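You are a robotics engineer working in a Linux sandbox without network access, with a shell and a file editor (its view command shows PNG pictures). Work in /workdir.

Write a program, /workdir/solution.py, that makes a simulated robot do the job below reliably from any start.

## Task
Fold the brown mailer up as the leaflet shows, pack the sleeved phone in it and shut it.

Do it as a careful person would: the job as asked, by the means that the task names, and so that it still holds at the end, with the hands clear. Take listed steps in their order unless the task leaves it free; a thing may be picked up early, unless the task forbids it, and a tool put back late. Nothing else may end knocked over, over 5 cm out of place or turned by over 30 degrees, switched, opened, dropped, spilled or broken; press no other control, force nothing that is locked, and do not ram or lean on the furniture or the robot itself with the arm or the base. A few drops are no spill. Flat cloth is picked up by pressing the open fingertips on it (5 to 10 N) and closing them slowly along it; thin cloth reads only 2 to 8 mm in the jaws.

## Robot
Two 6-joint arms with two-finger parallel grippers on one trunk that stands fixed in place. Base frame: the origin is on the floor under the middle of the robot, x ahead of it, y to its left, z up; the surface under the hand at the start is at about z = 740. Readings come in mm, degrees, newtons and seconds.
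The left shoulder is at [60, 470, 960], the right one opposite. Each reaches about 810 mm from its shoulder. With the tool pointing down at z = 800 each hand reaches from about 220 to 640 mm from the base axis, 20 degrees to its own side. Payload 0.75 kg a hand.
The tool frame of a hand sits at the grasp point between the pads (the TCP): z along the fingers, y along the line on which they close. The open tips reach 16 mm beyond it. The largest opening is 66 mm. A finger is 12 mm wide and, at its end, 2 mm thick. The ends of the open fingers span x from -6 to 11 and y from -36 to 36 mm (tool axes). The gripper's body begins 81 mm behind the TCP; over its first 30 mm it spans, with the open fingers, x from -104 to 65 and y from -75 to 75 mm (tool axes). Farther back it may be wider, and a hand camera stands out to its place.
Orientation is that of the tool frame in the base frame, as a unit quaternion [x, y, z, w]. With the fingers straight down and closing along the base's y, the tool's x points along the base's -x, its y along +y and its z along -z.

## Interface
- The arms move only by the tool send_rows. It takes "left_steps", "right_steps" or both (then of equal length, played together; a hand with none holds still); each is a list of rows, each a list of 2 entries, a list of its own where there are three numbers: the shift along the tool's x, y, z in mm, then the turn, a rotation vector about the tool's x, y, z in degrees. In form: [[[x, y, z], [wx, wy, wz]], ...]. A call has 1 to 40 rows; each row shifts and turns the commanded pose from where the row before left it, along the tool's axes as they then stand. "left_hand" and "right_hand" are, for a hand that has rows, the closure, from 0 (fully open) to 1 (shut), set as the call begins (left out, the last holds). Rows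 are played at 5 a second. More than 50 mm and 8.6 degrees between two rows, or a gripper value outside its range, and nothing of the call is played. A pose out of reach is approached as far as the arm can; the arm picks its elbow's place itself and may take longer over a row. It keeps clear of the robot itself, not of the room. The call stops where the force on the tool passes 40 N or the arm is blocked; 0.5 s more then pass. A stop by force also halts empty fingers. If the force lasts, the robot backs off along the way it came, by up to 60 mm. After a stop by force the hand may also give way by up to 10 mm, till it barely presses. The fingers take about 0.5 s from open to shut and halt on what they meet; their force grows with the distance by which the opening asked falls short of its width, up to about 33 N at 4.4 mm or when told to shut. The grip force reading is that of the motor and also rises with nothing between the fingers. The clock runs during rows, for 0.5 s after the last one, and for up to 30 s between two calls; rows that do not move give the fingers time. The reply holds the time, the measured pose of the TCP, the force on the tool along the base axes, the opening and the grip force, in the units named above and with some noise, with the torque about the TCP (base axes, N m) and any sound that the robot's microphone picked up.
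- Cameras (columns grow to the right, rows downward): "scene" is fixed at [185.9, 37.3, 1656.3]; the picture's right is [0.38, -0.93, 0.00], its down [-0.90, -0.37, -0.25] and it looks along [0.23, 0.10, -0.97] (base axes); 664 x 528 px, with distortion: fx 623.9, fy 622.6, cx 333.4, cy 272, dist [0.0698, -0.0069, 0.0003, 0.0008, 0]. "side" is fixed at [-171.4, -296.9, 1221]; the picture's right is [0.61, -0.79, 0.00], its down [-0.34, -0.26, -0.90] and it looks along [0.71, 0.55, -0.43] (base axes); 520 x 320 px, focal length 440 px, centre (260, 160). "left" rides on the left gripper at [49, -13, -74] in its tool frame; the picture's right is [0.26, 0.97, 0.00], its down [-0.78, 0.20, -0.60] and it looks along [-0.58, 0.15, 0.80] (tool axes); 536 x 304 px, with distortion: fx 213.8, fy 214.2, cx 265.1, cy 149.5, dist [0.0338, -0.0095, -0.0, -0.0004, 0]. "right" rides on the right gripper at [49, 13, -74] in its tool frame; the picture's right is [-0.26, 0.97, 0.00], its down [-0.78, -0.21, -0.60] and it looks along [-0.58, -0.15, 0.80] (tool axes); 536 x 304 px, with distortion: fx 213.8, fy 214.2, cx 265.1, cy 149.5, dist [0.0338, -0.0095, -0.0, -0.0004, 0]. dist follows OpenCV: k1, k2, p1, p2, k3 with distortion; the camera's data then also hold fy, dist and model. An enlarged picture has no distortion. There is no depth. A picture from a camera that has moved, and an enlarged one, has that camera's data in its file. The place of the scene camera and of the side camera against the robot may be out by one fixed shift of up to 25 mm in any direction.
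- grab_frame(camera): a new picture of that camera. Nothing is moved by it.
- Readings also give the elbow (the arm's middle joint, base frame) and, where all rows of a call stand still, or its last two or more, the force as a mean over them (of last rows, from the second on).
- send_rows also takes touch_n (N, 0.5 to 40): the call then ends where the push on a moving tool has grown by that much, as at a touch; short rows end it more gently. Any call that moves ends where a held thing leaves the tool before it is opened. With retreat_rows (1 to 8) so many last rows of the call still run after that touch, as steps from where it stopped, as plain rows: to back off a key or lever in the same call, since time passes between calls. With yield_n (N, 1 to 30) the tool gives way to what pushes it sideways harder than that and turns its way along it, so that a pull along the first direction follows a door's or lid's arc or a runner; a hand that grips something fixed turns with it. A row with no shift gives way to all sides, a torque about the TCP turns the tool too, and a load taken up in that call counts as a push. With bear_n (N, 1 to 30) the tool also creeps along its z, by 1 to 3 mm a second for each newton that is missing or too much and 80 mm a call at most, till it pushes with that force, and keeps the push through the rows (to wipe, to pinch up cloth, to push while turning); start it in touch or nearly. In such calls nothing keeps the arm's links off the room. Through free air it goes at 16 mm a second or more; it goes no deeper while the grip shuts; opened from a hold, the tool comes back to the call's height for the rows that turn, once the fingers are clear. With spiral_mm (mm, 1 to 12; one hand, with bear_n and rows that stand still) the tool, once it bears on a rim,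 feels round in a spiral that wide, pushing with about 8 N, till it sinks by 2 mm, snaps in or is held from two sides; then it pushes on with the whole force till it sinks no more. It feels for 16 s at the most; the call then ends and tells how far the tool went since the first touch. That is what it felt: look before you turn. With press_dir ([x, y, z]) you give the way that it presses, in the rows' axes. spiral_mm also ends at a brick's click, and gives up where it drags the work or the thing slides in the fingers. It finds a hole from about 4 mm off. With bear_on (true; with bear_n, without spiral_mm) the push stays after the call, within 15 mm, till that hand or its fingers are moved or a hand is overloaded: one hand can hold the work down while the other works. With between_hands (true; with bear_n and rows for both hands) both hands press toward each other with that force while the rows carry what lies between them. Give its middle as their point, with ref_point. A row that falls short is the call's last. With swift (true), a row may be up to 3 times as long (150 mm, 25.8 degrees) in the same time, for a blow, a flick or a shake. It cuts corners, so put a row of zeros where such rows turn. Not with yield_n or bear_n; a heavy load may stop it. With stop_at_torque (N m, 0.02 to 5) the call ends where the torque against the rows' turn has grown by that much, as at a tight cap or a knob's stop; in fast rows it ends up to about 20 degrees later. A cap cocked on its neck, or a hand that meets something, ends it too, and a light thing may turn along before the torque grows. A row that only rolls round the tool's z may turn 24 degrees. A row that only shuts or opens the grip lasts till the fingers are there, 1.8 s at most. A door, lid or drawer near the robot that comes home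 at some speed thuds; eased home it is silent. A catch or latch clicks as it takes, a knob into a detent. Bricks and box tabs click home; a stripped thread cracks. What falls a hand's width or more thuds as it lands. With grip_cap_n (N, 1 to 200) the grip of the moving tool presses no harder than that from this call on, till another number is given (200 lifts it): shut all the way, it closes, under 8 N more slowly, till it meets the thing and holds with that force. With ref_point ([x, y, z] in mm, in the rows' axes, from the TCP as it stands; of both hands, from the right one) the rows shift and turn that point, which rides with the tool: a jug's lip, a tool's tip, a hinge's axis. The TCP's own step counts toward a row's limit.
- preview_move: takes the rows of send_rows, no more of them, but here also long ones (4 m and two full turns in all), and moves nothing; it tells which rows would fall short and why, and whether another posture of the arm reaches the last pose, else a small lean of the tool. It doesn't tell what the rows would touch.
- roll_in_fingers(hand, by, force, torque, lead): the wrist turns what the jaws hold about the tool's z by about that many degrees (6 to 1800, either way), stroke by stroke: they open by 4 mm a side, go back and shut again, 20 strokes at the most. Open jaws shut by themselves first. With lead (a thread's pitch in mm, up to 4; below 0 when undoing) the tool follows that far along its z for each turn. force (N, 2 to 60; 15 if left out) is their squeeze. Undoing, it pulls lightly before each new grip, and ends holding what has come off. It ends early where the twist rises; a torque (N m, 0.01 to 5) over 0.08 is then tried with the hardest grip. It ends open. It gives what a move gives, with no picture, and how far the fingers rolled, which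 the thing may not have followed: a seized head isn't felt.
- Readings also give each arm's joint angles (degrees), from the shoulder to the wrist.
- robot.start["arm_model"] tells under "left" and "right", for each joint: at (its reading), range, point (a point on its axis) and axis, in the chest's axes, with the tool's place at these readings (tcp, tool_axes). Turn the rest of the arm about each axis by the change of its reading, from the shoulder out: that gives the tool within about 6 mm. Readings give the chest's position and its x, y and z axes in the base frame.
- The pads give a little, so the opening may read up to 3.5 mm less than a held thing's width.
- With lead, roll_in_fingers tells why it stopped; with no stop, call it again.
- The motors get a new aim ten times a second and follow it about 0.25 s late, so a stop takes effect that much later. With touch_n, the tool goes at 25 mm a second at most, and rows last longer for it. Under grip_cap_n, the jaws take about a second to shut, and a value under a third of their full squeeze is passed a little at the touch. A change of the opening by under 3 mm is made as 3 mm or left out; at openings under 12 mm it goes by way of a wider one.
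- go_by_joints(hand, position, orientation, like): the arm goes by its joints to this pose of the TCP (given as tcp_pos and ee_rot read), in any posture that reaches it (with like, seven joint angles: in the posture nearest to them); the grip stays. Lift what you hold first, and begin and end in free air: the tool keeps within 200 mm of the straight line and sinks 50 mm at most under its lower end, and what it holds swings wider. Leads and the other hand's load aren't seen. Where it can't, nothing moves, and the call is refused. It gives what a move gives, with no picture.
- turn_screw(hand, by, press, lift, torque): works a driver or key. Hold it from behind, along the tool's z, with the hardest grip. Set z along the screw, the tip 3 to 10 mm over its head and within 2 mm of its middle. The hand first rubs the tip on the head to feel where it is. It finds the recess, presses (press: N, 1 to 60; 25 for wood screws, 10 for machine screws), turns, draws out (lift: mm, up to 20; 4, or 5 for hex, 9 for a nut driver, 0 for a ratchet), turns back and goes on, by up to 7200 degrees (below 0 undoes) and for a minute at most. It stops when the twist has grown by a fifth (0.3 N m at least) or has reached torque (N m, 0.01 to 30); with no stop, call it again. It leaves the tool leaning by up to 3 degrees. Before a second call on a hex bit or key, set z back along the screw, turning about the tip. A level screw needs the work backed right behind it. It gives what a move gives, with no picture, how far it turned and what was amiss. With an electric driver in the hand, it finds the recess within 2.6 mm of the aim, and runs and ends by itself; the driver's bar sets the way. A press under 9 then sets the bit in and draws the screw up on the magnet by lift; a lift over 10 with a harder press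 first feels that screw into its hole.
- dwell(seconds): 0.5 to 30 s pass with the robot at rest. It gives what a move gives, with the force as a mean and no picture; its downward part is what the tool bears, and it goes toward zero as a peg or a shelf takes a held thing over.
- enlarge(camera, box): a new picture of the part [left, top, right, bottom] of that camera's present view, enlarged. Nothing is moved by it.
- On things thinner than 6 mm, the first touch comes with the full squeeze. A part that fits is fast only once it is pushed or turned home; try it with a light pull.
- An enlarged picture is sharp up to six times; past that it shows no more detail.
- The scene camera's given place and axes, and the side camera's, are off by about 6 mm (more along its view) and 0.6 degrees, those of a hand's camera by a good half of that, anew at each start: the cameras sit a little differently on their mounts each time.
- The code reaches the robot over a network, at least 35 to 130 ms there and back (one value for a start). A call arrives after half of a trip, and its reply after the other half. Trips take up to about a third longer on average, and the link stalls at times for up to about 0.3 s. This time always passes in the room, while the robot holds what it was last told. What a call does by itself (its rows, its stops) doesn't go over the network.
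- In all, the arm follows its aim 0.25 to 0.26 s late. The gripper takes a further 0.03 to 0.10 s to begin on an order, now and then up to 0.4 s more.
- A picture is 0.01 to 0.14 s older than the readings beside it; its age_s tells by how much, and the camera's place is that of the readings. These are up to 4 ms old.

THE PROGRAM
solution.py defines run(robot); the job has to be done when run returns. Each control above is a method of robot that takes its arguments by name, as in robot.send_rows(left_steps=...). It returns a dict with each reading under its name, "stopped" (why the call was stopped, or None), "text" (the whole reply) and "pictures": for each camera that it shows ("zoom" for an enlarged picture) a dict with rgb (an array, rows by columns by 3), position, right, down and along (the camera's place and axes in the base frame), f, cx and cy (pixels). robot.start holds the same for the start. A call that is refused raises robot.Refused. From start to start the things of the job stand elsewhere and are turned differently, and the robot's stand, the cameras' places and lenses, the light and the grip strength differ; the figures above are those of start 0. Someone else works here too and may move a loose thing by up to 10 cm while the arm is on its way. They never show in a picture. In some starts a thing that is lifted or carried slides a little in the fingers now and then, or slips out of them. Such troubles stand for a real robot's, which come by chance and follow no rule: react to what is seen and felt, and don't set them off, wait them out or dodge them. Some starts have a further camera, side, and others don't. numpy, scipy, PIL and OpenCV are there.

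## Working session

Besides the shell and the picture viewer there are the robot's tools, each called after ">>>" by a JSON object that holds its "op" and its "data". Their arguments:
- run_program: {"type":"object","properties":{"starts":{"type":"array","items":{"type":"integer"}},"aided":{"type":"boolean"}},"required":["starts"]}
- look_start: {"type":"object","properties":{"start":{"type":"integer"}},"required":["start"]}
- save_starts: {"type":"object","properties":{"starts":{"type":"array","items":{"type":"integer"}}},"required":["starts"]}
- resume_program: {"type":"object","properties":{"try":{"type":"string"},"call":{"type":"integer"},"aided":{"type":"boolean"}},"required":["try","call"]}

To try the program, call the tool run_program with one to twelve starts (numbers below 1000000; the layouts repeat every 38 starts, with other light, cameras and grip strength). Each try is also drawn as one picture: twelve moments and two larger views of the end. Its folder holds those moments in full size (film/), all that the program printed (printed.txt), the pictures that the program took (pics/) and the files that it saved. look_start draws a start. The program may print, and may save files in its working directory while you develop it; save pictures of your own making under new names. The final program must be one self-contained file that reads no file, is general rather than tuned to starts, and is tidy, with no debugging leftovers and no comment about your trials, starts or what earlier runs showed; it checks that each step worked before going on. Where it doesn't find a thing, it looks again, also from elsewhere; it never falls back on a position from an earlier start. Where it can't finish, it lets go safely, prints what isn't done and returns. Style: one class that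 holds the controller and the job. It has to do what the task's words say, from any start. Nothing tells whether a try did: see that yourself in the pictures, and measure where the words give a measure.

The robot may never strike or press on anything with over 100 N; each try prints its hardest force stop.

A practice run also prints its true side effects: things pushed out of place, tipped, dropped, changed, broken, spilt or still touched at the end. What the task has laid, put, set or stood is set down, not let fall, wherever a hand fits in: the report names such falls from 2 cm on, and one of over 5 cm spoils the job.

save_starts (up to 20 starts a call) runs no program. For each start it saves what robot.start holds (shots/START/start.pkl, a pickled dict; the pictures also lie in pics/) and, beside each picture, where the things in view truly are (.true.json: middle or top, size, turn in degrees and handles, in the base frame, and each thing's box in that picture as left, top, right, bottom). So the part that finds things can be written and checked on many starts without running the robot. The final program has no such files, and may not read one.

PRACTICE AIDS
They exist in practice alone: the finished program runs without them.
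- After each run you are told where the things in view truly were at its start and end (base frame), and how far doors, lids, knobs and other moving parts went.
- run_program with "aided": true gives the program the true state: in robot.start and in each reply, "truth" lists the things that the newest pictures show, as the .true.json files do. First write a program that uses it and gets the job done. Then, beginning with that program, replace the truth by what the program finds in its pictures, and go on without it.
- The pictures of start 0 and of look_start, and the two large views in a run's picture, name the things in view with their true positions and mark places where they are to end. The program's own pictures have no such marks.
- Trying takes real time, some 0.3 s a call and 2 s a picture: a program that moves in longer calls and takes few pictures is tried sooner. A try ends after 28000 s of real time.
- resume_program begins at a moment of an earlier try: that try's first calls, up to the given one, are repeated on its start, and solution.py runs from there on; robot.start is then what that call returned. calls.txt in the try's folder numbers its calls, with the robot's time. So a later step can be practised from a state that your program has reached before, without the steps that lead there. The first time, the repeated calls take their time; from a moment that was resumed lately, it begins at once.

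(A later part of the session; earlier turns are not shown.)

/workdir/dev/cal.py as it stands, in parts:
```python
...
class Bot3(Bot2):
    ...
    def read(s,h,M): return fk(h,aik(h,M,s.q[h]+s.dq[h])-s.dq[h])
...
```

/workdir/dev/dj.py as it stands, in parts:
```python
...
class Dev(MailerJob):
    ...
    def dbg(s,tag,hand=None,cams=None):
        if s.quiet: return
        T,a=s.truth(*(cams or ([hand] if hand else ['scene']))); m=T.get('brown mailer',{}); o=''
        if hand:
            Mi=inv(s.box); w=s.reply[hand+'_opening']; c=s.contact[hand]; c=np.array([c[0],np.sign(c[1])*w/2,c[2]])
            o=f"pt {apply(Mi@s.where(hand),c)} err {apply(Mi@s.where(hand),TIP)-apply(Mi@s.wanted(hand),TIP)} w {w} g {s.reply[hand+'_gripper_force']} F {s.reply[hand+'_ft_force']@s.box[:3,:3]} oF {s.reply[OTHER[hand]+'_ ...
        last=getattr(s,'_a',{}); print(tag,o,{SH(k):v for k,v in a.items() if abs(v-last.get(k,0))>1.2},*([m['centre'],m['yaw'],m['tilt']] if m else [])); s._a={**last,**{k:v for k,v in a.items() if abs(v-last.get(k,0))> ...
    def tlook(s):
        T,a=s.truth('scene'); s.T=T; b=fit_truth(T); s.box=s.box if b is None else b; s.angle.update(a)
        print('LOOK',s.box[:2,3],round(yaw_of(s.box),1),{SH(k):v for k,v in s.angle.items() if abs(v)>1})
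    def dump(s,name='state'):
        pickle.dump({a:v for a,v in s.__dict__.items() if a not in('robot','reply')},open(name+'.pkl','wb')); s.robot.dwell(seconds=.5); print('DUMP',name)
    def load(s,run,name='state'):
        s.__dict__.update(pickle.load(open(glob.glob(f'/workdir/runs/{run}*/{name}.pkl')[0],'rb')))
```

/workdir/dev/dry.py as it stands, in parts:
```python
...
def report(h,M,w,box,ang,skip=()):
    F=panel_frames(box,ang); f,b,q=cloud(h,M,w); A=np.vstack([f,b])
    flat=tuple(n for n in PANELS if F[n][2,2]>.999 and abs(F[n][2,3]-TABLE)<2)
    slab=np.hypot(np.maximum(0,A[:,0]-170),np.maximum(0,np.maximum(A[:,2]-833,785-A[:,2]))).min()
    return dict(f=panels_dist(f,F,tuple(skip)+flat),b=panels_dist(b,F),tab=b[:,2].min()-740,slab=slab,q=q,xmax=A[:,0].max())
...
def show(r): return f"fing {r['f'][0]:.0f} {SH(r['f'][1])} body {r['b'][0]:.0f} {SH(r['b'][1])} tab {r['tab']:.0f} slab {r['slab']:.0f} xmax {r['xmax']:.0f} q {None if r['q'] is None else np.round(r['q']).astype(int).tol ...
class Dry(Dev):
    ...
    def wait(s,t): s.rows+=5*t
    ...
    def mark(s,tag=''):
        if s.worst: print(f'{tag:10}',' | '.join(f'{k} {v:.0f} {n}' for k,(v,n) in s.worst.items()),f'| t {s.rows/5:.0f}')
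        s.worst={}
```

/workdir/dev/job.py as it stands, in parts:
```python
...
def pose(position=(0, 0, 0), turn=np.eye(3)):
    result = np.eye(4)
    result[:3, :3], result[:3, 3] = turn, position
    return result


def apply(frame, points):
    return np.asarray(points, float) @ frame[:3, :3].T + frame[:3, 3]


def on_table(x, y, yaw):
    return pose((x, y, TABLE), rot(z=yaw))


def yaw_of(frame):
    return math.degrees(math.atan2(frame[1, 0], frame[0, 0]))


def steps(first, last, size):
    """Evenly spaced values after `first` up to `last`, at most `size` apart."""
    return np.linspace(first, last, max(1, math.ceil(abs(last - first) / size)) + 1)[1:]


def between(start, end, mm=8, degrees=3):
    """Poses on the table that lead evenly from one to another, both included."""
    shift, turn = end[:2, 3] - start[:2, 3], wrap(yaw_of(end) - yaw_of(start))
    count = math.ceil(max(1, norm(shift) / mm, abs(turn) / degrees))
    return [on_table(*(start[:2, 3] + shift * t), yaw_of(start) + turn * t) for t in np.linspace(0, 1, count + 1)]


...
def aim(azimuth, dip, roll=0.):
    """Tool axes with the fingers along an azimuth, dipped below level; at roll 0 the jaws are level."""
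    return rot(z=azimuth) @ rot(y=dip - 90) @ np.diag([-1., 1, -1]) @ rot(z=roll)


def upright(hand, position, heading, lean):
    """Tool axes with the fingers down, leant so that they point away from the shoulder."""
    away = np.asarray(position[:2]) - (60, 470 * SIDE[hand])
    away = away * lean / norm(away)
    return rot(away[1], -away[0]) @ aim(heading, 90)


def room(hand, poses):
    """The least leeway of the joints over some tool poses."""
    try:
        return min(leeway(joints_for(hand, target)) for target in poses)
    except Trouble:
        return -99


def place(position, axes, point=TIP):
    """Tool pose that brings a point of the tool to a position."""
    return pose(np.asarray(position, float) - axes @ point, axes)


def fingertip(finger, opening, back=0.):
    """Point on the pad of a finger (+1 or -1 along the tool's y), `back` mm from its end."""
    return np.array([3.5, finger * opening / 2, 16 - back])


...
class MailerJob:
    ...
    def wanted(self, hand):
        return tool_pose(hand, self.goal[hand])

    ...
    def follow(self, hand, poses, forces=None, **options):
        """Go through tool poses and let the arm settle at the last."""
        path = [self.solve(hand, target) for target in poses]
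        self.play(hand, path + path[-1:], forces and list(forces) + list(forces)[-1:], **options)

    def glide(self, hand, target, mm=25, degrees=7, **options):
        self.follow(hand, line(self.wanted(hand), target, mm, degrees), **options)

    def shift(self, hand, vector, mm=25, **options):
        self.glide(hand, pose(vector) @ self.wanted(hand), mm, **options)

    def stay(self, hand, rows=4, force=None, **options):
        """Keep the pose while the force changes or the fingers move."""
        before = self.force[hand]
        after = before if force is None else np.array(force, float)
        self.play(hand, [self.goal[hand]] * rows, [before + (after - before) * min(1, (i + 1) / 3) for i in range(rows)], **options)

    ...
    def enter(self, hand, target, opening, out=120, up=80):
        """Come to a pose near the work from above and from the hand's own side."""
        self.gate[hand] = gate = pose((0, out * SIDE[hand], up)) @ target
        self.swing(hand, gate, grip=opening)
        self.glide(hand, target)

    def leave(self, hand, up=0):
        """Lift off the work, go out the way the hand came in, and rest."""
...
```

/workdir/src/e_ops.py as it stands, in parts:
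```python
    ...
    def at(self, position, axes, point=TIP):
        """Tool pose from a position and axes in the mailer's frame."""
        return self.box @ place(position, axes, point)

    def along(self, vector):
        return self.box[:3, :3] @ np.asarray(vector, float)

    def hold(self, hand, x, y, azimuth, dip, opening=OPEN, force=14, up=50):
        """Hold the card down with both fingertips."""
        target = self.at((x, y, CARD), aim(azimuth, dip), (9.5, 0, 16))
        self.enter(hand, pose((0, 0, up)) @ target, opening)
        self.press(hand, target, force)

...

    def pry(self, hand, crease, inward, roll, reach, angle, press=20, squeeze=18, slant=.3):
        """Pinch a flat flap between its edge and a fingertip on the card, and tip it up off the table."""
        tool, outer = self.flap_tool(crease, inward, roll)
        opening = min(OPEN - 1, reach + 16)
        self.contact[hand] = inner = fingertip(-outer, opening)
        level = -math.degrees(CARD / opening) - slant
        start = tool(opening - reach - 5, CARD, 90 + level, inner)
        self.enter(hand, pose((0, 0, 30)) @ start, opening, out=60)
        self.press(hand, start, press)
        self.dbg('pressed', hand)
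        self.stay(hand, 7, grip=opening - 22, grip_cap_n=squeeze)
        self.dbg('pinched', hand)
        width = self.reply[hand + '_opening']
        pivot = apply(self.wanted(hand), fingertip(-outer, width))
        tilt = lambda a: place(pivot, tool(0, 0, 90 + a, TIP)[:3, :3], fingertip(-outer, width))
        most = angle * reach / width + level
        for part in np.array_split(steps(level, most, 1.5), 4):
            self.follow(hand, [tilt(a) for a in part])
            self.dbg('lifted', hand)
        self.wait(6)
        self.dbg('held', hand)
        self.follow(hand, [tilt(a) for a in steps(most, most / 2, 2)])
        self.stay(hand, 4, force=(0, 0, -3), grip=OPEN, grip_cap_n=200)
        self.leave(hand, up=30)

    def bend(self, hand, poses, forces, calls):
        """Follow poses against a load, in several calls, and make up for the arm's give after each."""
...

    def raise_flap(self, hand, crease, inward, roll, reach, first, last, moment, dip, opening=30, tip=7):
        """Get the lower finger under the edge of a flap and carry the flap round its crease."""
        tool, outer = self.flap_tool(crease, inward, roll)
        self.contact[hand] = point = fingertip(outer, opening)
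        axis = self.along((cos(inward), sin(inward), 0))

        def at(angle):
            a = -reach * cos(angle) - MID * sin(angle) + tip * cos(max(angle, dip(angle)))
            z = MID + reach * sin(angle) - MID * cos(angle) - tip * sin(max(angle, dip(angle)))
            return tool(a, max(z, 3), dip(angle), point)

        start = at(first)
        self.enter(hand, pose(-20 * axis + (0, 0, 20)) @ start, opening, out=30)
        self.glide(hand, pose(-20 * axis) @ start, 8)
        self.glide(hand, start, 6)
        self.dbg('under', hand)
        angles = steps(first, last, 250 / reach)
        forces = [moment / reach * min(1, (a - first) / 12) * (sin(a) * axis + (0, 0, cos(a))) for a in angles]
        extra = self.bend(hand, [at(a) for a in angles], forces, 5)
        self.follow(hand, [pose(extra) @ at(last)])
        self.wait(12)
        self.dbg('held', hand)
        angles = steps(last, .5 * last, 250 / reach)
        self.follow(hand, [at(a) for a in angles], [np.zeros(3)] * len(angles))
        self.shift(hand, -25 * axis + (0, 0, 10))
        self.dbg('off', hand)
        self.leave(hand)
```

>>> {"op": "resume_program", "data": {"try": "035_start25", "call": 79, "aided": true}}

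```text
start 25: the program ran to its end; ended at 216 s after 51 calls; force stops 0; side effects: none; picture: runs/036_start25/film.png
truly, at the start (base frame, mm): brown mailer middle [374.0, 25.0, 741.0], turned -91.0 degrees; sleeved phone middle [375.0, -280.0, 756.0], turned -137.0 degrees; brown mailer inside top [378.0, 25.0, 743.0], turned -91.0 degrees; brown mailer right inner wall middle [370.0, -142.0, 741.0], turned to 0.0 degrees (shut 90.0, open 0.0); brown mailer right wall top middle [371.0, -117.0, 741.0], turned to 0.0 degrees (shut 90.0, open 0.0); blue parts tray middle [375.0, -280.0, 745.0], turned -137.0 degrees; brown mailer right outer wall middle [371.0, -91.0, 741.0], turned to 0.0 degrees (shut 90.0, open 0.0); brown mailer right front ear middle [296.0, -86.0, 741.0], turned to -0.0 degrees (shut 90.0, open 0.0); brown mailer right back ear middle [446.0, -90.0, 741.0], turned to 0.0 degrees (shut 90.0, open 0.0); brown mailer front wall middle [298.0, 27.0, 741.0], turned to 0.0 degrees (shut 90.0, open 0.0); brown mailer left front ear middle [301.0, 140.0, 741.0], turned to -0.0 degrees (shut 90.0, open 0.0); brown mailer left outer wall middle [377.0, 141.0, 741.0], turned to 0.0 degrees (shut 90.0, open 0.0); brown mailer left wall top middle [377.0, 167.0, 741.0], turned to 0.0 degrees (shut 90.0, open 0.0); brown mailer right lid wing middle [525.0, -76.0, 741.0], turned to 0.0 degrees (shut 90.0, open 0.0); brown mailer left inner wall middle [378.0, 192.0, 741.0], turned to 0.0 degrees (shut 90.0, open 0.0); brown mailer back wall middle [451.0, 23.0, 741.0], turned to -0.0 degrees (shut 90.0, open 0.0)
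truly, at the end (base frame, mm): brown mailer middle [346.0, 24.0, 742.0], turned -8.0 degrees; sleeved phone middle [375.0, -280.0, 756.0], turned -137.0 degrees; brown mailer inside top [347.0, 28.0, 743.0], turned -8.0 degrees; blue parts tray middle [375.0, -280.0, 745.0], turned -137.0 degrees; brown mailer tuck flap middle [376.0, 245.0, 745.0], turned to 9.2 degrees (shut 90.0, open 0.0); brown mailer left lid wing middle [270.0, 189.0, 742.0], turned to 0.5 degrees (shut 90.0, open 0.0); brown mailer lid middle [366.0, 174.0, 742.0], turned to 0.0 degrees (shut 90.0, open 0.0); brown mailer left back ear middle [244.0, 114.0, 742.0], turned to 0.2 degrees (shut 90.0, open 0.0); brown mailer back wall middle [356.0, 100.0, 742.0], turned to -0.1 degrees (shut 90.0, open 0.0); brown mailer right lid wing middle [463.0, 163.0, 742.0], turned to 0.3 degrees (shut 90.0, open 0.0); brown mailer left outer wall middle [231.0, 39.0, 742.0], turned to 0.2 degrees (shut 90.0, open 0.0); brown mailer left wall top middle [206.0, 43.0, 742.0], turned to 0.5 degrees (shut 90.0, open 0.0); brown mailer front wall middle [336.0, -51.0, 746.0], turned to 10.5 degrees (shut 90.0, open 0.0); brown mailer left inner wall middle [181.0, 46.0, 742.0], turned to -0.0 degrees (shut 90.0, open 0.0); brown mailer left front ear middle [224.0, -35.0, 745.0], turned to 0.1 degrees (shut 90.0, open 0.0); brown mailer right back ear middle [468.0, 84.0, 742.0], turned to 0.3 degrees (shut 90.0, open 0.0)
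truly, parts that move: brown mailer right inner wall turns from 90 (shut) to 0 (open) degrees: 0 at the start, 0 to 0 on the way, -0 at the end; brown mailer right wall top turns from 90 (shut) to 0 (open) degrees: 0 at the start, 0 to 0 on the way, -0 at the end; brown mailer right outer wall turns from 90 (shut) to 0 (open) degrees: 0 at the start, 0 to 0.3 on the way, 0 at the end; brown mailer right front ear turns from 90 (shut) to 0 (open) degrees: -0 at the start, -0 to 0.1 on the way, 0.1 at the end; brown mailer right back ear turns from 90 (shut) to 0 (open) degrees: 0 at the start, 0 to 0.3 on the way, 0.3 at the end; brown mailer front wall turns from 90 (shut) to 0 (open) degrees: 0 at the start, 0 to 24.9 on the way, 10.5 at the end; brown mailer left front ear turns from 90 (shut) to 0 (open) degrees: -0 at the start, -0 to 0.1 on the way, 0.1 at the end; brown mailer left outer wall turns from 90 (shut) to 0 (open) degrees: 0 at the start, 0 to 0.7 on the way, 0.2 at the end
pressed pt [-26.4 -46.4   3.4] err [ 0. -1. -0.] w 59.8 g 0.1 F [ 5.6 13.  24.4] oF [ 2.3 -1.2 -1.2] {} [345.0, 31.0, 742.0] -7.0 0
pinched pt [-27.1 -51.8   3.2] err [-0.7 -1.4 -0.2] w 49.8 g 15.6 F [ 3.1  4.1 23.3] oF [ 2.  -0.6 -1.1] {} [343.0, 27.0, 741.0] -7.0 0
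lifted pt [-27.1 -53.7   3.4] err [-0.7 -2.1 -0.1] w 47.5 g 15.6 F [-1.8 -4.6 19.2] oF [ 1.9 -1.4 -0.1] {'front': 8.1} [343.0, 27.0, 741.0] -7.0 0
lifted pt [-26.9 -53.9   3.5] err [-0.5 -2.2 -0.1] w 47.2 g 16.2 F [-2.1 -6.9 18.7] oF [ 1.9 -1.4 -0.4] {'front': 14.0} [343.0, 27.0, 741.0] -7.0 0
lifted pt [-26.9 -56.6   3.9] err [-0.6 -3.3 -0.1] w 43.9 g 14.9 F [-2.6 -8.6 21.6] oF [ 1.5 -1.6 -0.6] {'front': 19.9} [343.0, 27.0, 741.0] -7.0 0
lifted pt [-26.9 -57.7   3.9] err [-0.6 -3.8 -0.6] w 42.4 g 15.8 F [ -4.1 -12.2  21.3] oF [ 1.8 -1.1 -0.1] {'front': 24.9} [343.0, 27.0, 741.0] -7.0 0
held pt [-26.9 -57.5   3.9] err [-0.6 -3.5 -0.6] w 42.4 g 15.1 F [-2.  -9.2 22.1] oF [ 1.5 -0.9 -0.5] {} [344.0, 27.0, 741.0] -7.0 0
LOOK [345.8  36.7] -7.6 {'front': 10.5}
pressed pt [  0.1 193.8   1. ] err [ 0.1  0.1 -0.5] w 54.8 g 0.1 F [ 1.3 -3.  23.4] oF [ 3.6  3.6 -0.1] {} [346.0, 36.0, 742.0] -8.0 0
pinched pt [  0.1 195.5   0.8] err [-0.1 -1.2 -0.5] w 48.9 g 15.3 F [ 0.9 -1.7 23.7] oF [ 1.8  2.5 -0.6] {} [346.0, 38.0, 742.0] -8.0 0
lifted pt [ -0.  197.6   1.1] err [-0.  -0.3 -0.4] w 46.6 g 16.6 F [-1.8 -2.6 19.4] oF [ 1.8  1.8 -0.1] {'tuck': 7.7} [346.0, 38.0, 742.0] -8.0 0
lifted pt [  0.1 197.9   1.3] err [ 0.  -0.2 -0.3] w 45.9 g 16.1 F [-4.2  1.6 19.9] oF [1.7 0.9 0.1] {'tuck': 14.6} [346.0, 38.0, 742.0] -8.0 0
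lifted pt [ -0.2 203.    1.3] err [-0.3  2.3 -0.9] w 40.5 g 15.3 F [-3.9  4.1 22.5] oF [ 2.2  2.3 -0.7] {'tuck': 19.9} [346.0, 38.0, 742.0] -8.0 0
lifted pt [ -0.1 206.7   1.5] err [-0.2  4.3 -1.8] w 36.8 g 11.5 F [-4.8  5.8 19.9] oF [ 1.5  1.3 -0.7] {'tuck': 22.4} [346.0, 38.0, 742.0] -8.0 0
held pt [  0.  206.6   1.4] err [-0.   4.1 -1.8] w 36.8 g 11.3 F [-3.8  5.1 21.7] oF [ 1.1  0.9 -1. ] {} [346.0, 38.0, 742.0] -8.0 0
LOOK [346.1  24.2] -7.5 {'front': 10.5, 'tuck': 9.2}
DUMP pried
```

```bash
cd /workdir; sed -i 's/press=20, squeeze=18/press=22, squeeze=15/; s/opening = min(OPEN - 1, reach + 16)/opening = min(OPEN - 1, reach + 20)/; s/grip=opening - 22/grip=reach - 6/; s/steps(level, most, 1.5), 4)/steps(level, most, 1.5), 2)/' src/e_ops.py; grep -n dwell runs/036_start25/calls.txt | tail -1
cat > solution.py <<'E'
import sys; sys.path.insert(0,'/workdir/dev')
from dj import *
def run(robot):
    j=Dev(robot); j.load('036','pried')
    j.hold('left',0,0,-90,45); j.dbg('hold','left')
    j.raise_flap('right',(-25,-54),90,90,45,j.angle['front'],145,280,lambda a:48)
    j.leave('left',20); j.tlook(); j.dump('F')
E
```

```text
130:130 216.2 s dwell
```

>>> {"op": "resume_program", "data": {"try": "036_start25", "call": 130, "aided": true}}

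```text
start 25: the program ran to its end; ended at 274 s after 35 calls; force stops 0; side effects: none; picture: runs/037_start25/film.png
truly, at the start (base frame, mm): brown mailer middle [374.0, 25.0, 741.0], turned -91.0 degrees; sleeved phone middle [375.0, -280.0, 756.0], turned -137.0 degrees; brown mailer inside top [378.0, 25.0, 743.0], turned -91.0 degrees; brown mailer right inner wall middle [370.0, -142.0, 741.0], turned to 0.0 degrees (shut 90.0, open 0.0); brown mailer right wall top middle [371.0, -117.0, 741.0], turned to 0.0 degrees (shut 90.0, open 0.0); blue parts tray middle [375.0, -280.0, 745.0], turned -137.0 degrees; brown mailer right outer wall middle [371.0, -91.0, 741.0], turned to 0.0 degrees (shut 90.0, open 0.0); brown mailer right front ear middle [296.0, -86.0, 741.0], turned to -0.0 degrees (shut 90.0, open 0.0); brown mailer right back ear middle [446.0, -90.0, 741.0], turned to 0.0 degrees (shut 90.0, open 0.0); brown mailer front wall middle [298.0, 27.0, 741.0], turned to 0.0 degrees (shut 90.0, open 0.0); brown mailer left front ear middle [301.0, 140.0, 741.0], turned to -0.0 degrees (shut 90.0, open 0.0); brown mailer left outer wall middle [377.0, 141.0, 741.0], turned to 0.0 degrees (shut 90.0, open 0.0); brown mailer left wall top middle [377.0, 167.0, 741.0], turned to 0.0 degrees (shut 90.0, open 0.0); brown mailer right lid wing middle [525.0, -76.0, 741.0], turned to 0.0 degrees (shut 90.0, open 0.0); brown mailer left inner wall middle [378.0, 192.0, 741.0], turned to 0.0 degrees (shut 90.0, open 0.0); brown mailer back wall middle [451.0, 23.0, 741.0], turned to -0.0 degrees (shut 90.0, open 0.0)
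truly, at the end (base frame, mm): brown mailer middle [349.0, 21.0, 742.0], turned -7.0 degrees; sleeved phone middle [375.0, -280.0, 756.0], turned -137.0 degrees; brown mailer inside top [349.0, 25.0, 743.0], turned -7.0 degrees; blue parts tray middle [375.0, -280.0, 745.0], turned -137.0 degrees; brown mailer tuck flap middle [377.0, 242.0, 745.0], turned to 9.1 degrees (shut 90.0, open 0.0); brown mailer left lid wing middle [271.0, 186.0, 742.0], turned to 0.4 degrees (shut 90.0, open 0.0); brown mailer lid middle [368.0, 171.0, 742.0], turned to -0.0 degrees (shut 90.0, open 0.0); brown mailer left back ear middle [246.0, 110.0, 742.0], turned to 0.2 degrees (shut 90.0, open 0.0); brown mailer back wall middle [358.0, 97.0, 742.0], turned to 0.0 degrees (shut 90.0, open 0.0); brown mailer right lid wing middle [465.0, 161.0, 742.0], turned to 0.3 degrees (shut 90.0, open 0.0); brown mailer left outer wall middle [234.0, 36.0, 742.0], turned to 0.1 degrees (shut 90.0, open 0.0); brown mailer front wall middle [342.0, -33.0, 764.0], turned to 88.4 degrees (shut 90.0, open 0.0); brown mailer left wall top middle [208.0, 39.0, 742.0], turned to 0.5 degrees (shut 90.0, open 0.0); brown mailer left front ear middle [230.0, -26.0, 763.0], turned to -17.6 degrees (shut 90.0, open 0.0); brown mailer left inner wall middle [183.0, 42.0, 742.0], turned to -0.0 degrees (shut 90.0, open 0.0); brown mailer right back ear middle [470.0, 82.0, 742.0], turned to 0.3 degrees (shut 90.0, open 0.0)
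truly, parts that move: brown mailer right inner wall turns from 90 (shut) to 0 (open) degrees: 0 at the start, 0 to 0 on the way, -0 at the end; brown mailer right wall top turns from 90 (shut) to 0 (open) degrees: 0 at the start, 0 to 0 on the way, -0 at the end; brown mailer right outer wall turns from 90 (shut) to 0 (open) degrees: 0 at the start, 0 to 0.3 on the way, 0 at the end; brown mailer right front ear turns from 90 (shut) to 0 (open) degrees: -0 at the start, -36.1 to 0.1 on the way, -17.6 at the end; brown mailer right back ear turns from 90 (shut) to 0 (open) degrees: 0 at the start, 0 to 0.3 on the way, 0.3 at the end; brown mailer front wall turns from 90 (shut) to 0 (open) degrees: 0 at the start, 0 to 148.4 on the way, 88.4 at the end; brown mailer left front ear turns from 90 (shut) to 0 (open) degrees: -0 at the start, -36.1 to 0.1 on the way, -17.6 at the end; brown mailer left outer wall turns from 90 (shut) to 0 (open) degrees: 0 at the start, 0 to 0.7 on the way, 0.1 at the end
hold pt [ 2.  -3.5  7.8] err [ 0.4 -0.4 -0.4] w 65.8 g 1.2 F [-2.2 -1.4 15.8] oF [ 1.1  0.6 -0.3] {'front': 10.5} [348.0, 22.0, 741.0] -7.0 0
under pt [-26.2 -95.5   2.1] err [-1.2 -1.6 -1. ] w 30.0 g 0.1 F [-3.3 -4.6  2.8] oF [-4.2  2.4 19.5] {} [348.0, 22.0, 741.0] -7.0 0
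bend pt [-27.  -85.3  22.5] err [-2.1  0.9  0.3] w 30.9 g 2.5 F [-1.8 -9.  -6.1] oF [-4.5  3.5 20.3] {'front': 38.7} [348.0, 22.0, 741.0] -7.0 0
bend pt [-26.6 -71.4  33.9] err [-3.1  1.3 -0.6] w 30.9 g 3.4 F [-1.1 -5.7 -7.3] oF [-4.7  2.3 20. ] {'front': 65.4} [348.0, 22.0, 741.0] -7.0 0
bend pt [-26.3 -55.6  39.3] err [-3.8  0.4 -0.2] w 30.8 g 2.1 F [ -3.6 -10.1   1. ] oF [-4.1  2.7 20.9] {'front': 91.6} [348.0, 22.0, 741.0] -7.0 0
bend pt [-23.6 -37.4  35.5] err [-2.1  0.6 -0.3] w 30.1 g 0.6 F [-2.1 -8.4  5.3] oF [-4.   2.7 19.7] {'front': 119.8} [348.0, 22.0, 741.0] -7.0 0
bend pt [-23.3 -25.6  26.4] err [-0.7 -1.4  1.7] w 29.8 g 0.1 F [ -3.1 -10.8  12.4] oF [-3.9  0.9 20.1] {'front': 142.4, 'Lfe': -15.8, 'Rfe': -15.8} [348.0, 22.0, 741.0] -7.0 0
held pt [-23.1 -23.3  23.1] err [ 0.6 -0.3 -0.1] w 30.1 g 0.6 F [ -0.9 -10.    9. ] oF [-3.6  3.4 20.4] {'front': 148.4, 'Lfe': -36.1, 'Rfe': -36.1} [348.0, 22.0, 741.0] -7.0 0
off pt [-26.3 -91.5  47. ] err [-1.3  0.3 -0.3] w 30.0 g 0.0 F [ 2.3  5.3 -4.5] oF [-2.8  2.8 19.7] {'front': 88.4, 'Lfe': -17.6, 'Rfe': -17.6} [348.0, 22.0, 741.0] -7.0 0
LOOK [348.9  21.3] -7.2 {'front': 88.4, 'tuck': 9.1, 'Lfe': -17.6}
DUMP F
```

```bash
cd /workdir; python3 - <<'E'
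s=open('src/e_ops.py').read()
s=s.replace("def hold(self, hand, x, y, azimuth, dip, opening=OPEN, force=14, up=50):","def hold(self, hand, x, y, azimuth, dip, roll=0, opening=OPEN, force=14, up=50):")
s=s.replace("target = self.at((x, y, CARD), aim(azimuth, dip), (9.5, 0, 16))","""axes = aim(azimuth, dip, roll)
        corners = [np.array([u, v * (opening / 2 + 2), 16]) for u in (-2.5, 9.5) for v in (-1, 1)]
        low = min((axes @ corner)[2] for corner in corners)
        self.contact[hand] = np.mean([corner for corner in corners if (axes @ corner)[2] < low + .1], axis=0)
        target = self.at((x, y, CARD), axes, self.contact[hand])""")
s=s.replace("opening=30, tip=7):","opening=30, overlap=7):")
s=s.replace("        def at(angle):\n","        def at(angle):\n            tip = min(overlap, 7 + max(0, angle - first))\n")
open('src/e_ops.py','w').write(s)
E
cat > dev/t1.py <<'E'
from dry import *
for xc in (315,380):
    print(xc)
    for yh,dip,roll in ((10,55,0),(0,58,0),(15,55,180),(20,62,180),(15,50,90),(15,50,-90),(20,65,90),(20,65,-90)):
        j=Dry(on_table(xc,25,0),{'front':88}); j.dbg=lambda *a:0
        try:
            j.hold('right',0,yh,90,dip,roll,opening=66 if roll%180==0 else 10); j.mark(f'{yh} {dip} {roll}')
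            print('    ',[round(report('right',j.wanted('right'),66,j.box,{'back':a,'lid':10,'tuck':12})['b'][0]) for a in (80,90,100,110)])
        except Trouble as e: print(roll,e)
    for roll in (90,-90):
        j=Dry(on_table(xc,25,0),{'front':88}); j.dbg=lambda *a:0; j.skip=('tuck',)
        try: j.raise_flap('left',(0,54),-90,roll,188,2,110,300,lambda a:48,overlap=20); j.mark(f'B1 {roll}')
        except Trouble as e: print(roll,e)
E
cd dev; python3 t1.py
```

```text
315
10 55 0    fing 15 r:front | body 15 r:front | tab 43 r: | slab 70 r: | -x -391 r: | lee 13 r:j5 | hands 99 r: | t 6
     [17, 0, 0, 2]
0 58 0     fing 11 r:front | body 23 r:front | tab 48 r: | slab 70 r: | -x -392 r: | lee 14 r:j5 | hands 99 r: | t 6
     [19, 0, 0, 1]
15 55 180  fing 4 r:front | body 18 r:front | tab 29 r: | slab 70 r: | -x -404 r: | lee 12 r:j5 | hands 99 r: | t 7
     [30, 22, 1, 3]
20 62 180  fing 17 r:front | body 25 r:front | tab 46 r: | slab 70 r: | -x -409 r: | lee 18 r:j5 | hands 99 r: | t 7
     [23, 4, 0, 0]
15 50 90   fing 0 r:front | body 17 r:front | tab 31 r: | slab 83 r: | -x -423 r: | lee 12 r:j5 | hands 99 r: | t 6
     [29, 22, 0, 0]
-90 a joint of the right arm would pass its range
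20 65 90   fing 20 r:front | body 23 r:front | tab 60 r: | slab 83 r: | -x -426 r: | lee 23 r:j5 | hands 99 r: | t 6
     [7, 0, 1, 0]
20 65 -90  fing 20 r:front | body 23 r:front | tab 60 r: | slab 38 r: | -x -387 r: | lee 22 r:j5 | hands 99 r: | t 7
     [7, 0, 1, 0]
90 a joint of the left arm would pass its range
B1 -90     fing 30 l: | body 30 l: | tab 35 l: | slab 83 l: | -x -423 l: | lee 23 l:j5 | hands 99 l: | t 46
380
10 55 0    fing 15 r:front | body 15 r:front | tab 43 r: | slab 135 r: | -x -455 r: | lee 20 r:j5 | hands 99 r: | t 6
     [17, 0, 0, 2]
0 58 0     fing 11 r:front | body 23 r:front | tab 48 r: | slab 135 r: | -x -455 r: | lee 22 r:j5 | hands 99 r: | t 6
     [19, 0, 0, 1]
15 55 180  fing 4 r:front | body 18 r:front | tab 29 r: | slab 135 r: | -x -455 r: | lee 20 r:j5 | hands 99 r: | t 7
     [30, 22, 1, 3]
20 62 180  fing 17 r:front | body 25 r:front | tab 46 r: | slab 135 r: | -x -456 r: | lee 19 r:j2 | hands 99 r: | t 7
     [23, 4, 0, 0]
15 50 90   fing 0 r:front | body 17 r:front | tab 31 r: | slab 148 r: | -x -488 r: | lee 19 r:j5 | hands 99 r: | t 6
     [29, 22, 0, 0]
-90 a joint of the right arm would pass its range
20 65 90   fing 20 r:front | body 23 r:front | tab 60 r: | slab 148 r: | -x -488 r: | lee 17 r:j2 | hands 99 r: | t 6
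     [7, 0, 1, 0]
20 65 -90  fing 20 r:front | body 23 r:front | tab 60 r: | slab 102 r: | -x -442 r: | lee 18 r:j2 | hands 99 r: | t 7
     [7, 0, 1, 0]
90 a joint of the left arm would pass its range
B1 -90     fing 30 l: | body 30 l: | tab 35 l: | slab 137 l: | -x -488 l: | lee 30 l:j5 | hands 99 l: | t 46
```

```bash
cd /workdir; python3 - <<'E'
s=open('src/e_ops.py').read()
a=s.index("    def raise_flap(")
s=s[:a]+'''    def raise_flap(self, hand, crease, inward, axes, reach, first, last, moment, opening=30, overlap=7):
        """Get a finger behind the edge of a flap and carry the flap round its crease."""
        way = np.array([cos(inward), sin(inward), 0])
        outer = -np.sign(axes[:, 1] @ (way + (0, 0, 1)))
        dip = math.degrees(math.atan2(-outer * axes[:, 1] @ way, -outer * axes[2, 1]))
        self.contact[hand] = point = fingertip(outer, opening)

        def at(angle):
            tip = overlap if first > 30 else min(overlap, 7 + angle - first)
            a = -reach * cos(angle) - MID * sin(angle) + tip * cos(max(angle, dip))
            z = MID + reach * sin(angle) - MID * cos(angle) - tip * sin(max(angle, dip))
            return self.at(np.array([*crease, max(z, 3)]) + a * way, axes, point)

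        start, axis = at(first), self.along(way)
        self.enter(hand, pose(-20 * axis + (0, 0, 15 + overlap)) @ start, opening, out=30)
        self.glide(hand, pose(-20 * axis) @ start, 8)
        self.glide(hand, start, 6)
        self.dbg('under', hand)
        angles = steps(first, last, max(3, 250 / reach))
        forces = [moment / reach * min(1, (a - first) / 12) * (sin(a) * axis + (0, 0, cos(a))) for a in angles]
        extra = self.bend(hand, [at(a) for a in angles], forces, 4)
        self.follow(hand, [pose(extra) @ at(last)])
        self.wait(12)
        self.dbg('held', hand)
        angles = steps(last, max(first, .5 * last), max(3, 250 / reach))
        self.follow(hand, [at(a) for a in angles], [np.zeros(3)] * len(angles))
        self.shift(hand, -15 * axis + (0, 0, 10))
        self.dbg('off', hand)
        self.shift(hand, (0, 0, 15 + overlap))
        self.gate[hand] = pose((0, 60 * SIDE[hand], 60)) @ self.wanted(hand)
        self.leave(hand)

    def carry(self, hand, spot, azimuth, route, squeeze=15):
        """Take a thing by a wall, at a spot in its frame, and slide it through the poses of a route."""
        def tool(thing, heading, lean):
            position = apply(thing, spot)
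            return place(position, upright(hand, position, yaw_of(thing) + heading, lean))

        heading, lean = max(((azimuth + turn, lean) for lean in (0, 6, 12) for turn in (0, 180)),
                            key=lambda way: min(12, room(hand, [tool(thing, *way) for thing in route])))
        self.enter(hand, pose((0, 0, 50)) @ tool(route[0], heading, lean), 30, out=60, up=50)
        self.glide(hand, tool(route[0], heading, lean), 10)
        self.stay(hand, 7, grip=0, grip_cap_n=squeeze)
        self.dbg('gripped', hand)
        self.follow(hand, [tool(thing, heading, lean) for thing in route])
        self.stay(hand, 4, grip=24, grip_cap_n=200)
        self.shift(hand, (0, 0, 50), 12)
        self.gate[hand] = pose((0, 80 * SIDE[hand], 50)) @ self.wanted(hand)
        self.leave(hand)
'''
open('src/e_ops.py','w').write(s)
E
cat > dev/t1.py <<'E'
from dry import *
for xc in (315,380):
    print(xc)
    j=Dry(on_table(xc,25,0),{'front':88,'back':47,'tuck':9}); j.dbg=lambda *a:0; j.skip=('front',)
    j.carry('right',(30,-54,25),0,between(j.box,on_table(xc,25,-90))+between(on_table(xc,25,-90),on_table(360,20,-90))); j.mark('carry')
for xc in (340,380):
  for xh,yh,dip,w in ((100,-8,48,20),(105,-10,45,30),(90,-8,40,20)):
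    j=Dry(on_table(xc,20,-90),{'front':88,'back':47,'tuck':9}); j.dbg=lambda *a:0; j.skip=('tuck',)
    try:
        j.hold('right',xh,yh,180,dip,0,w); j.mark('hold')
        for a in (110,130,145): print('    ',show(report('right',j.wanted('right'),w,j.box,{'front':88,'back':a,'lid':8,'tuck':12})))
        j.raise_flap('left',(20,54),-90,aim(0,55),188,49,152,280,opening=40,overlap=20); j.mark('B2')
    except Trouble as e: print(e)
E
cd dev; python3 t1.py
```

```text
315
carry      fing 25 r:Lfe | body 30 r: | tab 115 r: | slab 33 r: | -x -457 r: | lee 19 r:j6 | hands 99 r: | t 20
380
carry      fing 6 r:Lfe | body 30 r: | tab 115 r: | slab 68 r: | -x -518 r: | lee 15 r:j2 | hands 99 r: | t 19
hold       fing 12 r:Rfe | body 30 r:Rinner | tab 31 r: | slab 87 r: | -x -407 r: | lee 18 r:j5 | hands 99 r: | t 7
     fing 5 Rwing body 6 Rwing tab 31 slab 87 xmax 407 q [43, 36, 115, 94, 29, -133]
     fing 2 Rwing body 17 Rwing tab 31 slab 87 xmax 407 q [43, 36, 115, 94, 29, -133]
     fing 0 Rwing body 30 Rinner tab 31 slab 87 xmax 407 q [43, 36, 115, 94, 29, -133]
B2         fing 13 l:lid | body 25 l:tuck | tab 120 l: | slab 22 l: | -x -593 l: | lee 8 l:j5 | hands 64 l: | t 43
hold       fing 7 r:Rfe | body 29 r:Rinner | tab 25 r: | slab 85 r: | -x -405 r: | lee 21 r:j5 | hands 99 r: | t 6
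     fing 7 Rfe body 14 Rwing tab 25 slab 85 xmax 405 q [42, 36, 117, 100, 33, -141]
     fing 6 Rbe body 26 Rwing tab 25 slab 85 xmax 405 q [42, 36, 117, 100, 33, -141]
     fing 0 Rwing body 29 Rinner tab 25 slab 85 xmax 405 q [42, 36, 117, 100, 33, -141]
B2         fing 13 l:lid | body 25 l:tuck | tab 120 l: | slab 22 l: | -x -593 l: | lee 8 l:j5 | hands 77 l: | t 43
hold       fing 10 r:Rfe | body 14 r:Rinner | tab 16 r: | slab 87 r: | -x -407 r: | lee 24 r:j5 | hands 99 r: | t 7
     fing 7 Rwing body 9 Rwing tab 16 slab 87 xmax 407 q [42, 39, 116, 107, 37, -147]
     fing 1 Rwing body 14 Rinner tab 16 slab 87 xmax 407 q [42, 39, 116, 107, 37, -147]
     fing 0 Rwing body 14 Rinner tab 16 slab 87 xmax 407 q [42, 39, 116, 107, 37, -147]
B2         fing 13 l:lid | body 25 l:tuck | tab 120 l: | slab 22 l: | -x -593 l: | lee 8 l:j5 | hands 75 l: | t 44
hold       fing 12 r:Rfe | body 30 r:Rinner | tab 31 r: | slab 127 r: | -x -447 r: | lee 21 r:j5 | hands 99 r: | t 6
     fing 5 Rwing body 6 Rwing tab 31 slab 127 xmax 447 q [39, 39, 107, 83, 32, -124]
     fing 2 Rwing body 17 Rwing tab 31 slab 127 xmax 447 q [39, 39, 107, 83, 32, -124]
     fing 0 Rwing body 30 Rinner tab 31 slab 127 xmax 447 q [39, 39, 107, 83, 32, -124]
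the left hand cannot reach so far
hold       fing 7 r:Rfe | body 29 r:Rinner | tab 25 r: | slab 125 r: | -x -445 r: | lee 23 r:j5 | hands 99 r: | t 6
     fing 7 Rfe body 14 Rwing tab 25 slab 125 xmax 445 q [38, 39, 110, 90, 34, -132]
     fing 6 Rbe body 26 Rwing tab 25 slab 125 xmax 445 q [38, 39, 110, 90, 34, -132]
     fing 0 Rwing body 29 Rinner tab 25 slab 125 xmax 445 q [38, 39, 110, 90, 34, -132]
the left hand cannot reach so far
hold       fing 10 r:Rfe | body 14 r:Rinner | tab 16 r: | slab 127 r: | -x -447 r: | lee 26 r:j5 | hands 99 r: | t 7
     fing 7 Rwing body 9 Rwing tab 16 slab 127 xmax 447 q [38, 41, 108, 98, 38, -139]
     fing 1 Rwing body 14 Rinner tab 16 slab 127 xmax 447 q [38, 41, 108, 98, 38, -139]
     fing 0 Rwing body 14 Rinner tab 16 slab 127 xmax 447 q [38, 41, 108, 98, 38, -139]
the left hand cannot reach so far
```

```bash
cd /workdir; grep -n dwell runs/037_start25/calls.txt | tail -1
cat > solution.py <<'E'
import sys; sys.path.insert(0,'/workdir/dev')
from dj import *
def run(robot):
    j=Dev(robot); j.load('037','F')
    j.hold('right',0,8,90,55); j.dbg('hold','right')
    j.raise_flap('left',(0,54),-90,aim(-90,48,-90),188,2,92,300,overlap=20)
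    j.leave('right',20); j.tlook(); j.dump('B1')
    j.carry('right',(30,-54,25),0,between(j.box,on_table(340,20,-90)))
    j.tlook(); j.dump('Y90')
    j.hold('right',108,-3,180,43,0,18); j.dbg('hold','right')
    j.raise_flap('left',(20,54),-90,aim(0,55),188,j.angle['back']+3,152,280,opening=40,overlap=20)
    j.leave('right',10); j.tlook(); j.dump('B2')
E
```

```text
165:165 274.3 s dwell
```

>>> {"op": "resume_program", "data": {"try": "037_start25", "call": 165, "aided": true}}

```text
start 25: the program ran to its end; ended at 426 s after 80 calls; force stops 0; side effects: none; picture: runs/038_start25/film.png
truly, at the start (base frame, mm): brown mailer middle [374.0, 25.0, 741.0], turned -91.0 degrees; sleeved phone middle [375.0, -280.0, 756.0], turned -137.0 degrees; brown mailer inside top [378.0, 25.0, 743.0], turned -91.0 degrees; brown mailer right inner wall middle [370.0, -142.0, 741.0], turned to 0.0 degrees (shut 90.0, open 0.0); brown mailer right wall top middle [371.0, -117.0, 741.0], turned to 0.0 degrees (shut 90.0, open 0.0); blue parts tray middle [375.0, -280.0, 745.0], turned -137.0 degrees; brown mailer right outer wall middle [371.0, -91.0, 741.0], turned to 0.0 degrees (shut 90.0, open 0.0); brown mailer right front ear middle [296.0, -86.0, 741.0], turned to -0.0 degrees (shut 90.0, open 0.0); brown mailer right back ear middle [446.0, -90.0, 741.0], turned to 0.0 degrees (shut 90.0, open 0.0); brown mailer front wall middle [298.0, 27.0, 741.0], turned to 0.0 degrees (shut 90.0, open 0.0); brown mailer left front ear middle [301.0, 140.0, 741.0], turned to -0.0 degrees (shut 90.0, open 0.0); brown mailer left outer wall middle [377.0, 141.0, 741.0], turned to 0.0 degrees (shut 90.0, open 0.0); brown mailer left wall top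 middle [377.0, 167.0, 741.0], turned to 0.0 degrees (shut 90.0, open 0.0); brown mailer right lid wing middle [525.0, -76.0, 741.0], turned to 0.0 degrees (shut 90.0, open 0.0); brown mailer left inner wall middle [378.0, 192.0, 741.0], turned to 0.0 degrees (shut 90.0, open 0.0); brown mailer back wall middle [451.0, 23.0, 741.0], turned to -0.0 degrees (shut 90.0, open 0.0)
truly, at the end (base frame, mm): brown mailer middle [339.0, 19.0, 742.0], turned -89.0 degrees; sleeved phone middle [364.0, -286.0, 756.0], turned -130.0 degrees; brown mailer inside top [343.0, 19.0, 743.0], turned -89.0 degrees; blue parts tray middle [364.0, -287.0, 745.0], turned -130.0 degrees; brown mailer left inner wall middle [337.0, 186.0, 742.0], turned to -0.0 degrees (shut 90.0, open 0.0); brown mailer left front ear middle [276.0, 130.0, 762.0], turned to -17.5 degrees (shut 90.0, open 0.0); brown mailer left wall top middle [337.0, 161.0, 742.0], turned to 0.4 degrees (shut 90.0, open 0.0); brown mailer left lid wing middle [412.0, 118.0, 839.0], turned to 0.4 degrees (shut 90.0, open 0.0); brown mailer right inner wall middle [341.0, -148.0, 742.0], turned to -0.0 degrees (shut 90.0, open 0.0); brown mailer left outer wall middle [338.0, 135.0, 741.0], turned to -0.0 degrees (shut 90.0, open 0.0); brown mailer left back ear middle [398.0, 133.0, 762.0], turned to -1.3 degrees (shut 90.0, open 0.0); brown mailer right wall top middle [341.0, -123.0, 742.0], turned to 0.2 degrees (shut 90.0, open 0.0); brown mailer right front ear middle [279.0, -94.0, 762.0], turned to -17.5 degrees (shut 90.0, open 0.0); brown mailer right lid wing middle [415.0, -78.0, 839.0], turned to -1.2 degrees (shut 90.0, open 0.0); brown mailer right outer wall middle [340.0, -97.0, 741.0], turned to -0.0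 degrees (shut 90.0, open 0.0); brown mailer right back ear middle [401.0, -93.0, 762.0], turned to -1.3 degrees (shut 90.0, open 0.0)
truly, parts that move: brown mailer right inner wall turns from 90 (shut) to 0 (open) degrees: 0 at the start, -0.1 to 0 on the way, -0 at the end; brown mailer right wall top turns from 90 (shut) to 0 (open) degrees: 0 at the start, -0.1 to 0.2 on the way, 0.2 at the end; brown mailer right outer wall turns from 90 (shut) to 0 (open) degrees: 0 at the start, 0 to 0.1 on the way, -0 at the end; brown mailer right front ear turns from 90 (shut) to 0 (open) degrees: -0 at the start, -36.1 to 0.1 on the way, -17.5 at the end; brown mailer right back ear turns from 90 (shut) to 0 (open) degrees: 0 at the start, -7.6 to 0.3 on the way, -1.3 at the end; brown mailer front wall turns from 90 (shut) to 0 (open) degrees: 0 at the start, 0 to 148.4 on the way, 87.8 at the end; brown mailer left front ear turns from 90 (shut) to 0 (open) degrees: -0 at the start, -36.1 to 0.1 on the way, -17.5 at the end; brown mailer left outer wall turns from 90 (shut) to 0 (open) degrees: 0 at the start, 0 to 0.2 on the way, -0 at the end
9.3] err [ 1.6  3.1 -0.4] w 29.8 g 0.5 F [-0.2  1.6 -5.1] oF [ 4.   3.5 15.5] {'back': 39.2, 'lid': 13.4} [349.0, 22.0, 741.0] -7.0 0
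bend pt [ -0.2 109.2 160.3] err [1.5 2.1 0. ] w 29.7 g 0.4 F [-5.7  4.8  0.8] oF [ 4.3  3.4 15.1] {'back': 61.4} [349.0, 22.0, 741.0] -7.0 0
bend pt [ -1.1  49.6 168.6] err [ 0.4  2.5 -0.9] w 29.7 g 0.4 F [-5.1  6.   0.8] oF [ 3.1  2.5 14.5] {'back': 83.5, 'lid': 11.1} [349.0, 22.0, 741.0] -7.0 0
held pt [  1.5  48.  169.7] err [ 2.2  1.1 -0.5] w 29.5 g 0.3 F [-2.6  2.5  0.9] oF [ 1.9  0.7 15.4] {'back': 85.1, 'lid': 9.5} [349.0, 22.0, 741.0] -7.0 0
off pt [  0.8 190.3 129.5] err [ 0.8  3.2 -1.5] w 29.5 g 0.0 F [ 5.2 -1.9 -2.3] oF [ 1.2  1.6 14.5] {'tuck': 10.2, 'back': 45.9, 'lid': 1.1} [349.0, 22.0, 741.0] -7.0 0
LOOK [348.6  21.8] -7.2 {'front': 88.3, 'back': 45.6, 'tuck': 10.2, 'Lfe': -17.6}
DUMP B1
gripped pt [ 28.3 -55.6  23.3] err [-1.7 -1.6 -1.7] w 2.1 g 17.4 F [-2.6 -4.4  3.2] oF [ 2.2 -0.8 -0.4] {} [348.0, 19.0, 741.0] -7.0 0
LOOK [339.  19.] -89.3 {'front': 88.3, 'back': 45.6, 'tuck': 10.2, 'Lfe': -17.6, 'Rfe': -17.6}
DUMP Y90
hold pt [106.   -4.    3.6] err [-0.6 -0.5 -0.6] w 18.1 g 0.1 F [ 2.1  0.2 16.6] oF [ 0.5  1.3 -0.3] {'back': 44.3} [339.0, 19.0, 742.0] -89.0 0
under pt [ 17.3 181.4 118.8] err [-2.8  2.2 -2.6] w 39.6 g 0.0 F [ 7.8 11.4 -1.5] oF [-0.3  0.1 15.9] {} [339.0, 19.0, 742.0] -89.0 0
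bend pt [ 19.1 103.8 161.9] err [-1.1  0.5 -0.9] w 39.8 g 0.2 F [6.4 8.7 0.4] oF [ 1.4  0.4 17.5] {'lid': 4.0, 'back': 69.6} [339.0, 19.0, 742.0] -89.0 0
bend pt [ 18.6  20.5 165.9] err [-2.2 -0.1 -0.9] w 39.8 g 0.5 F [ 6.8  7.  -0.8] oF [ 0.2 -0.  16.6] {'lid': 6.9, 'back': 96.6} [339.0, 19.0, 741.0] -89.0 0
bend pt [ 19.  -48.3 134.1] err [-2.8  1.  -0.7] w 39.8 g 0.6 F [ 6.5  5.  -1.6] oF [-0.4 -0.2 17.5] {'back': 123.3} [339.0, 19.0, 741.0] -89.0 0
bend pt [ 19.7 -92.2  81.8] err [-2.7  2.2 -0.5] w 39.8 g 1.1 F [2.8 2.6 3.5] oF [ 0.3  0.3 17.1] {'Rbe': -4.7, 'lid': 19.1, 'back': 138.4} [339.0, 19.0, 741.0] -89.0 0
held pt [ 19. -96.  78.] err [-3.6 -0.5 -3.9] w 39.8 g 0.5 F [1.2 1.6 2.6] oF [ 1.4 -0.4 16.3] {'Rwing': -2.8, 'Rbe': -7.6, 'back': 139.7} [339.0, 19.0, 741.0] -89.0 0
off pt [ 17.  117.1 170.9] err [-3.   1.5 -2.6] w 39.6 g 0.0 F [-7.  -8.  -0.3] oF [-1.2 -0.4 17.1] {'Rbe': -1.3, 'lid': 7.1, 'Rwing': -1.2, 'back': 74.9, 'Lbe': -1.3} [339.0, 19.0, 742.0] -89.0 0
LOOK [339.  19.] -89.3 {'front': 88.3, 'back': 45.6, 'tuck': 10.2, 'Lfe': -17.5, 'Lbe': -1.3, 'Rfe': -17.5, 'Rbe': -1.3, 'Rwing': -1.2}
DUMP B2
```

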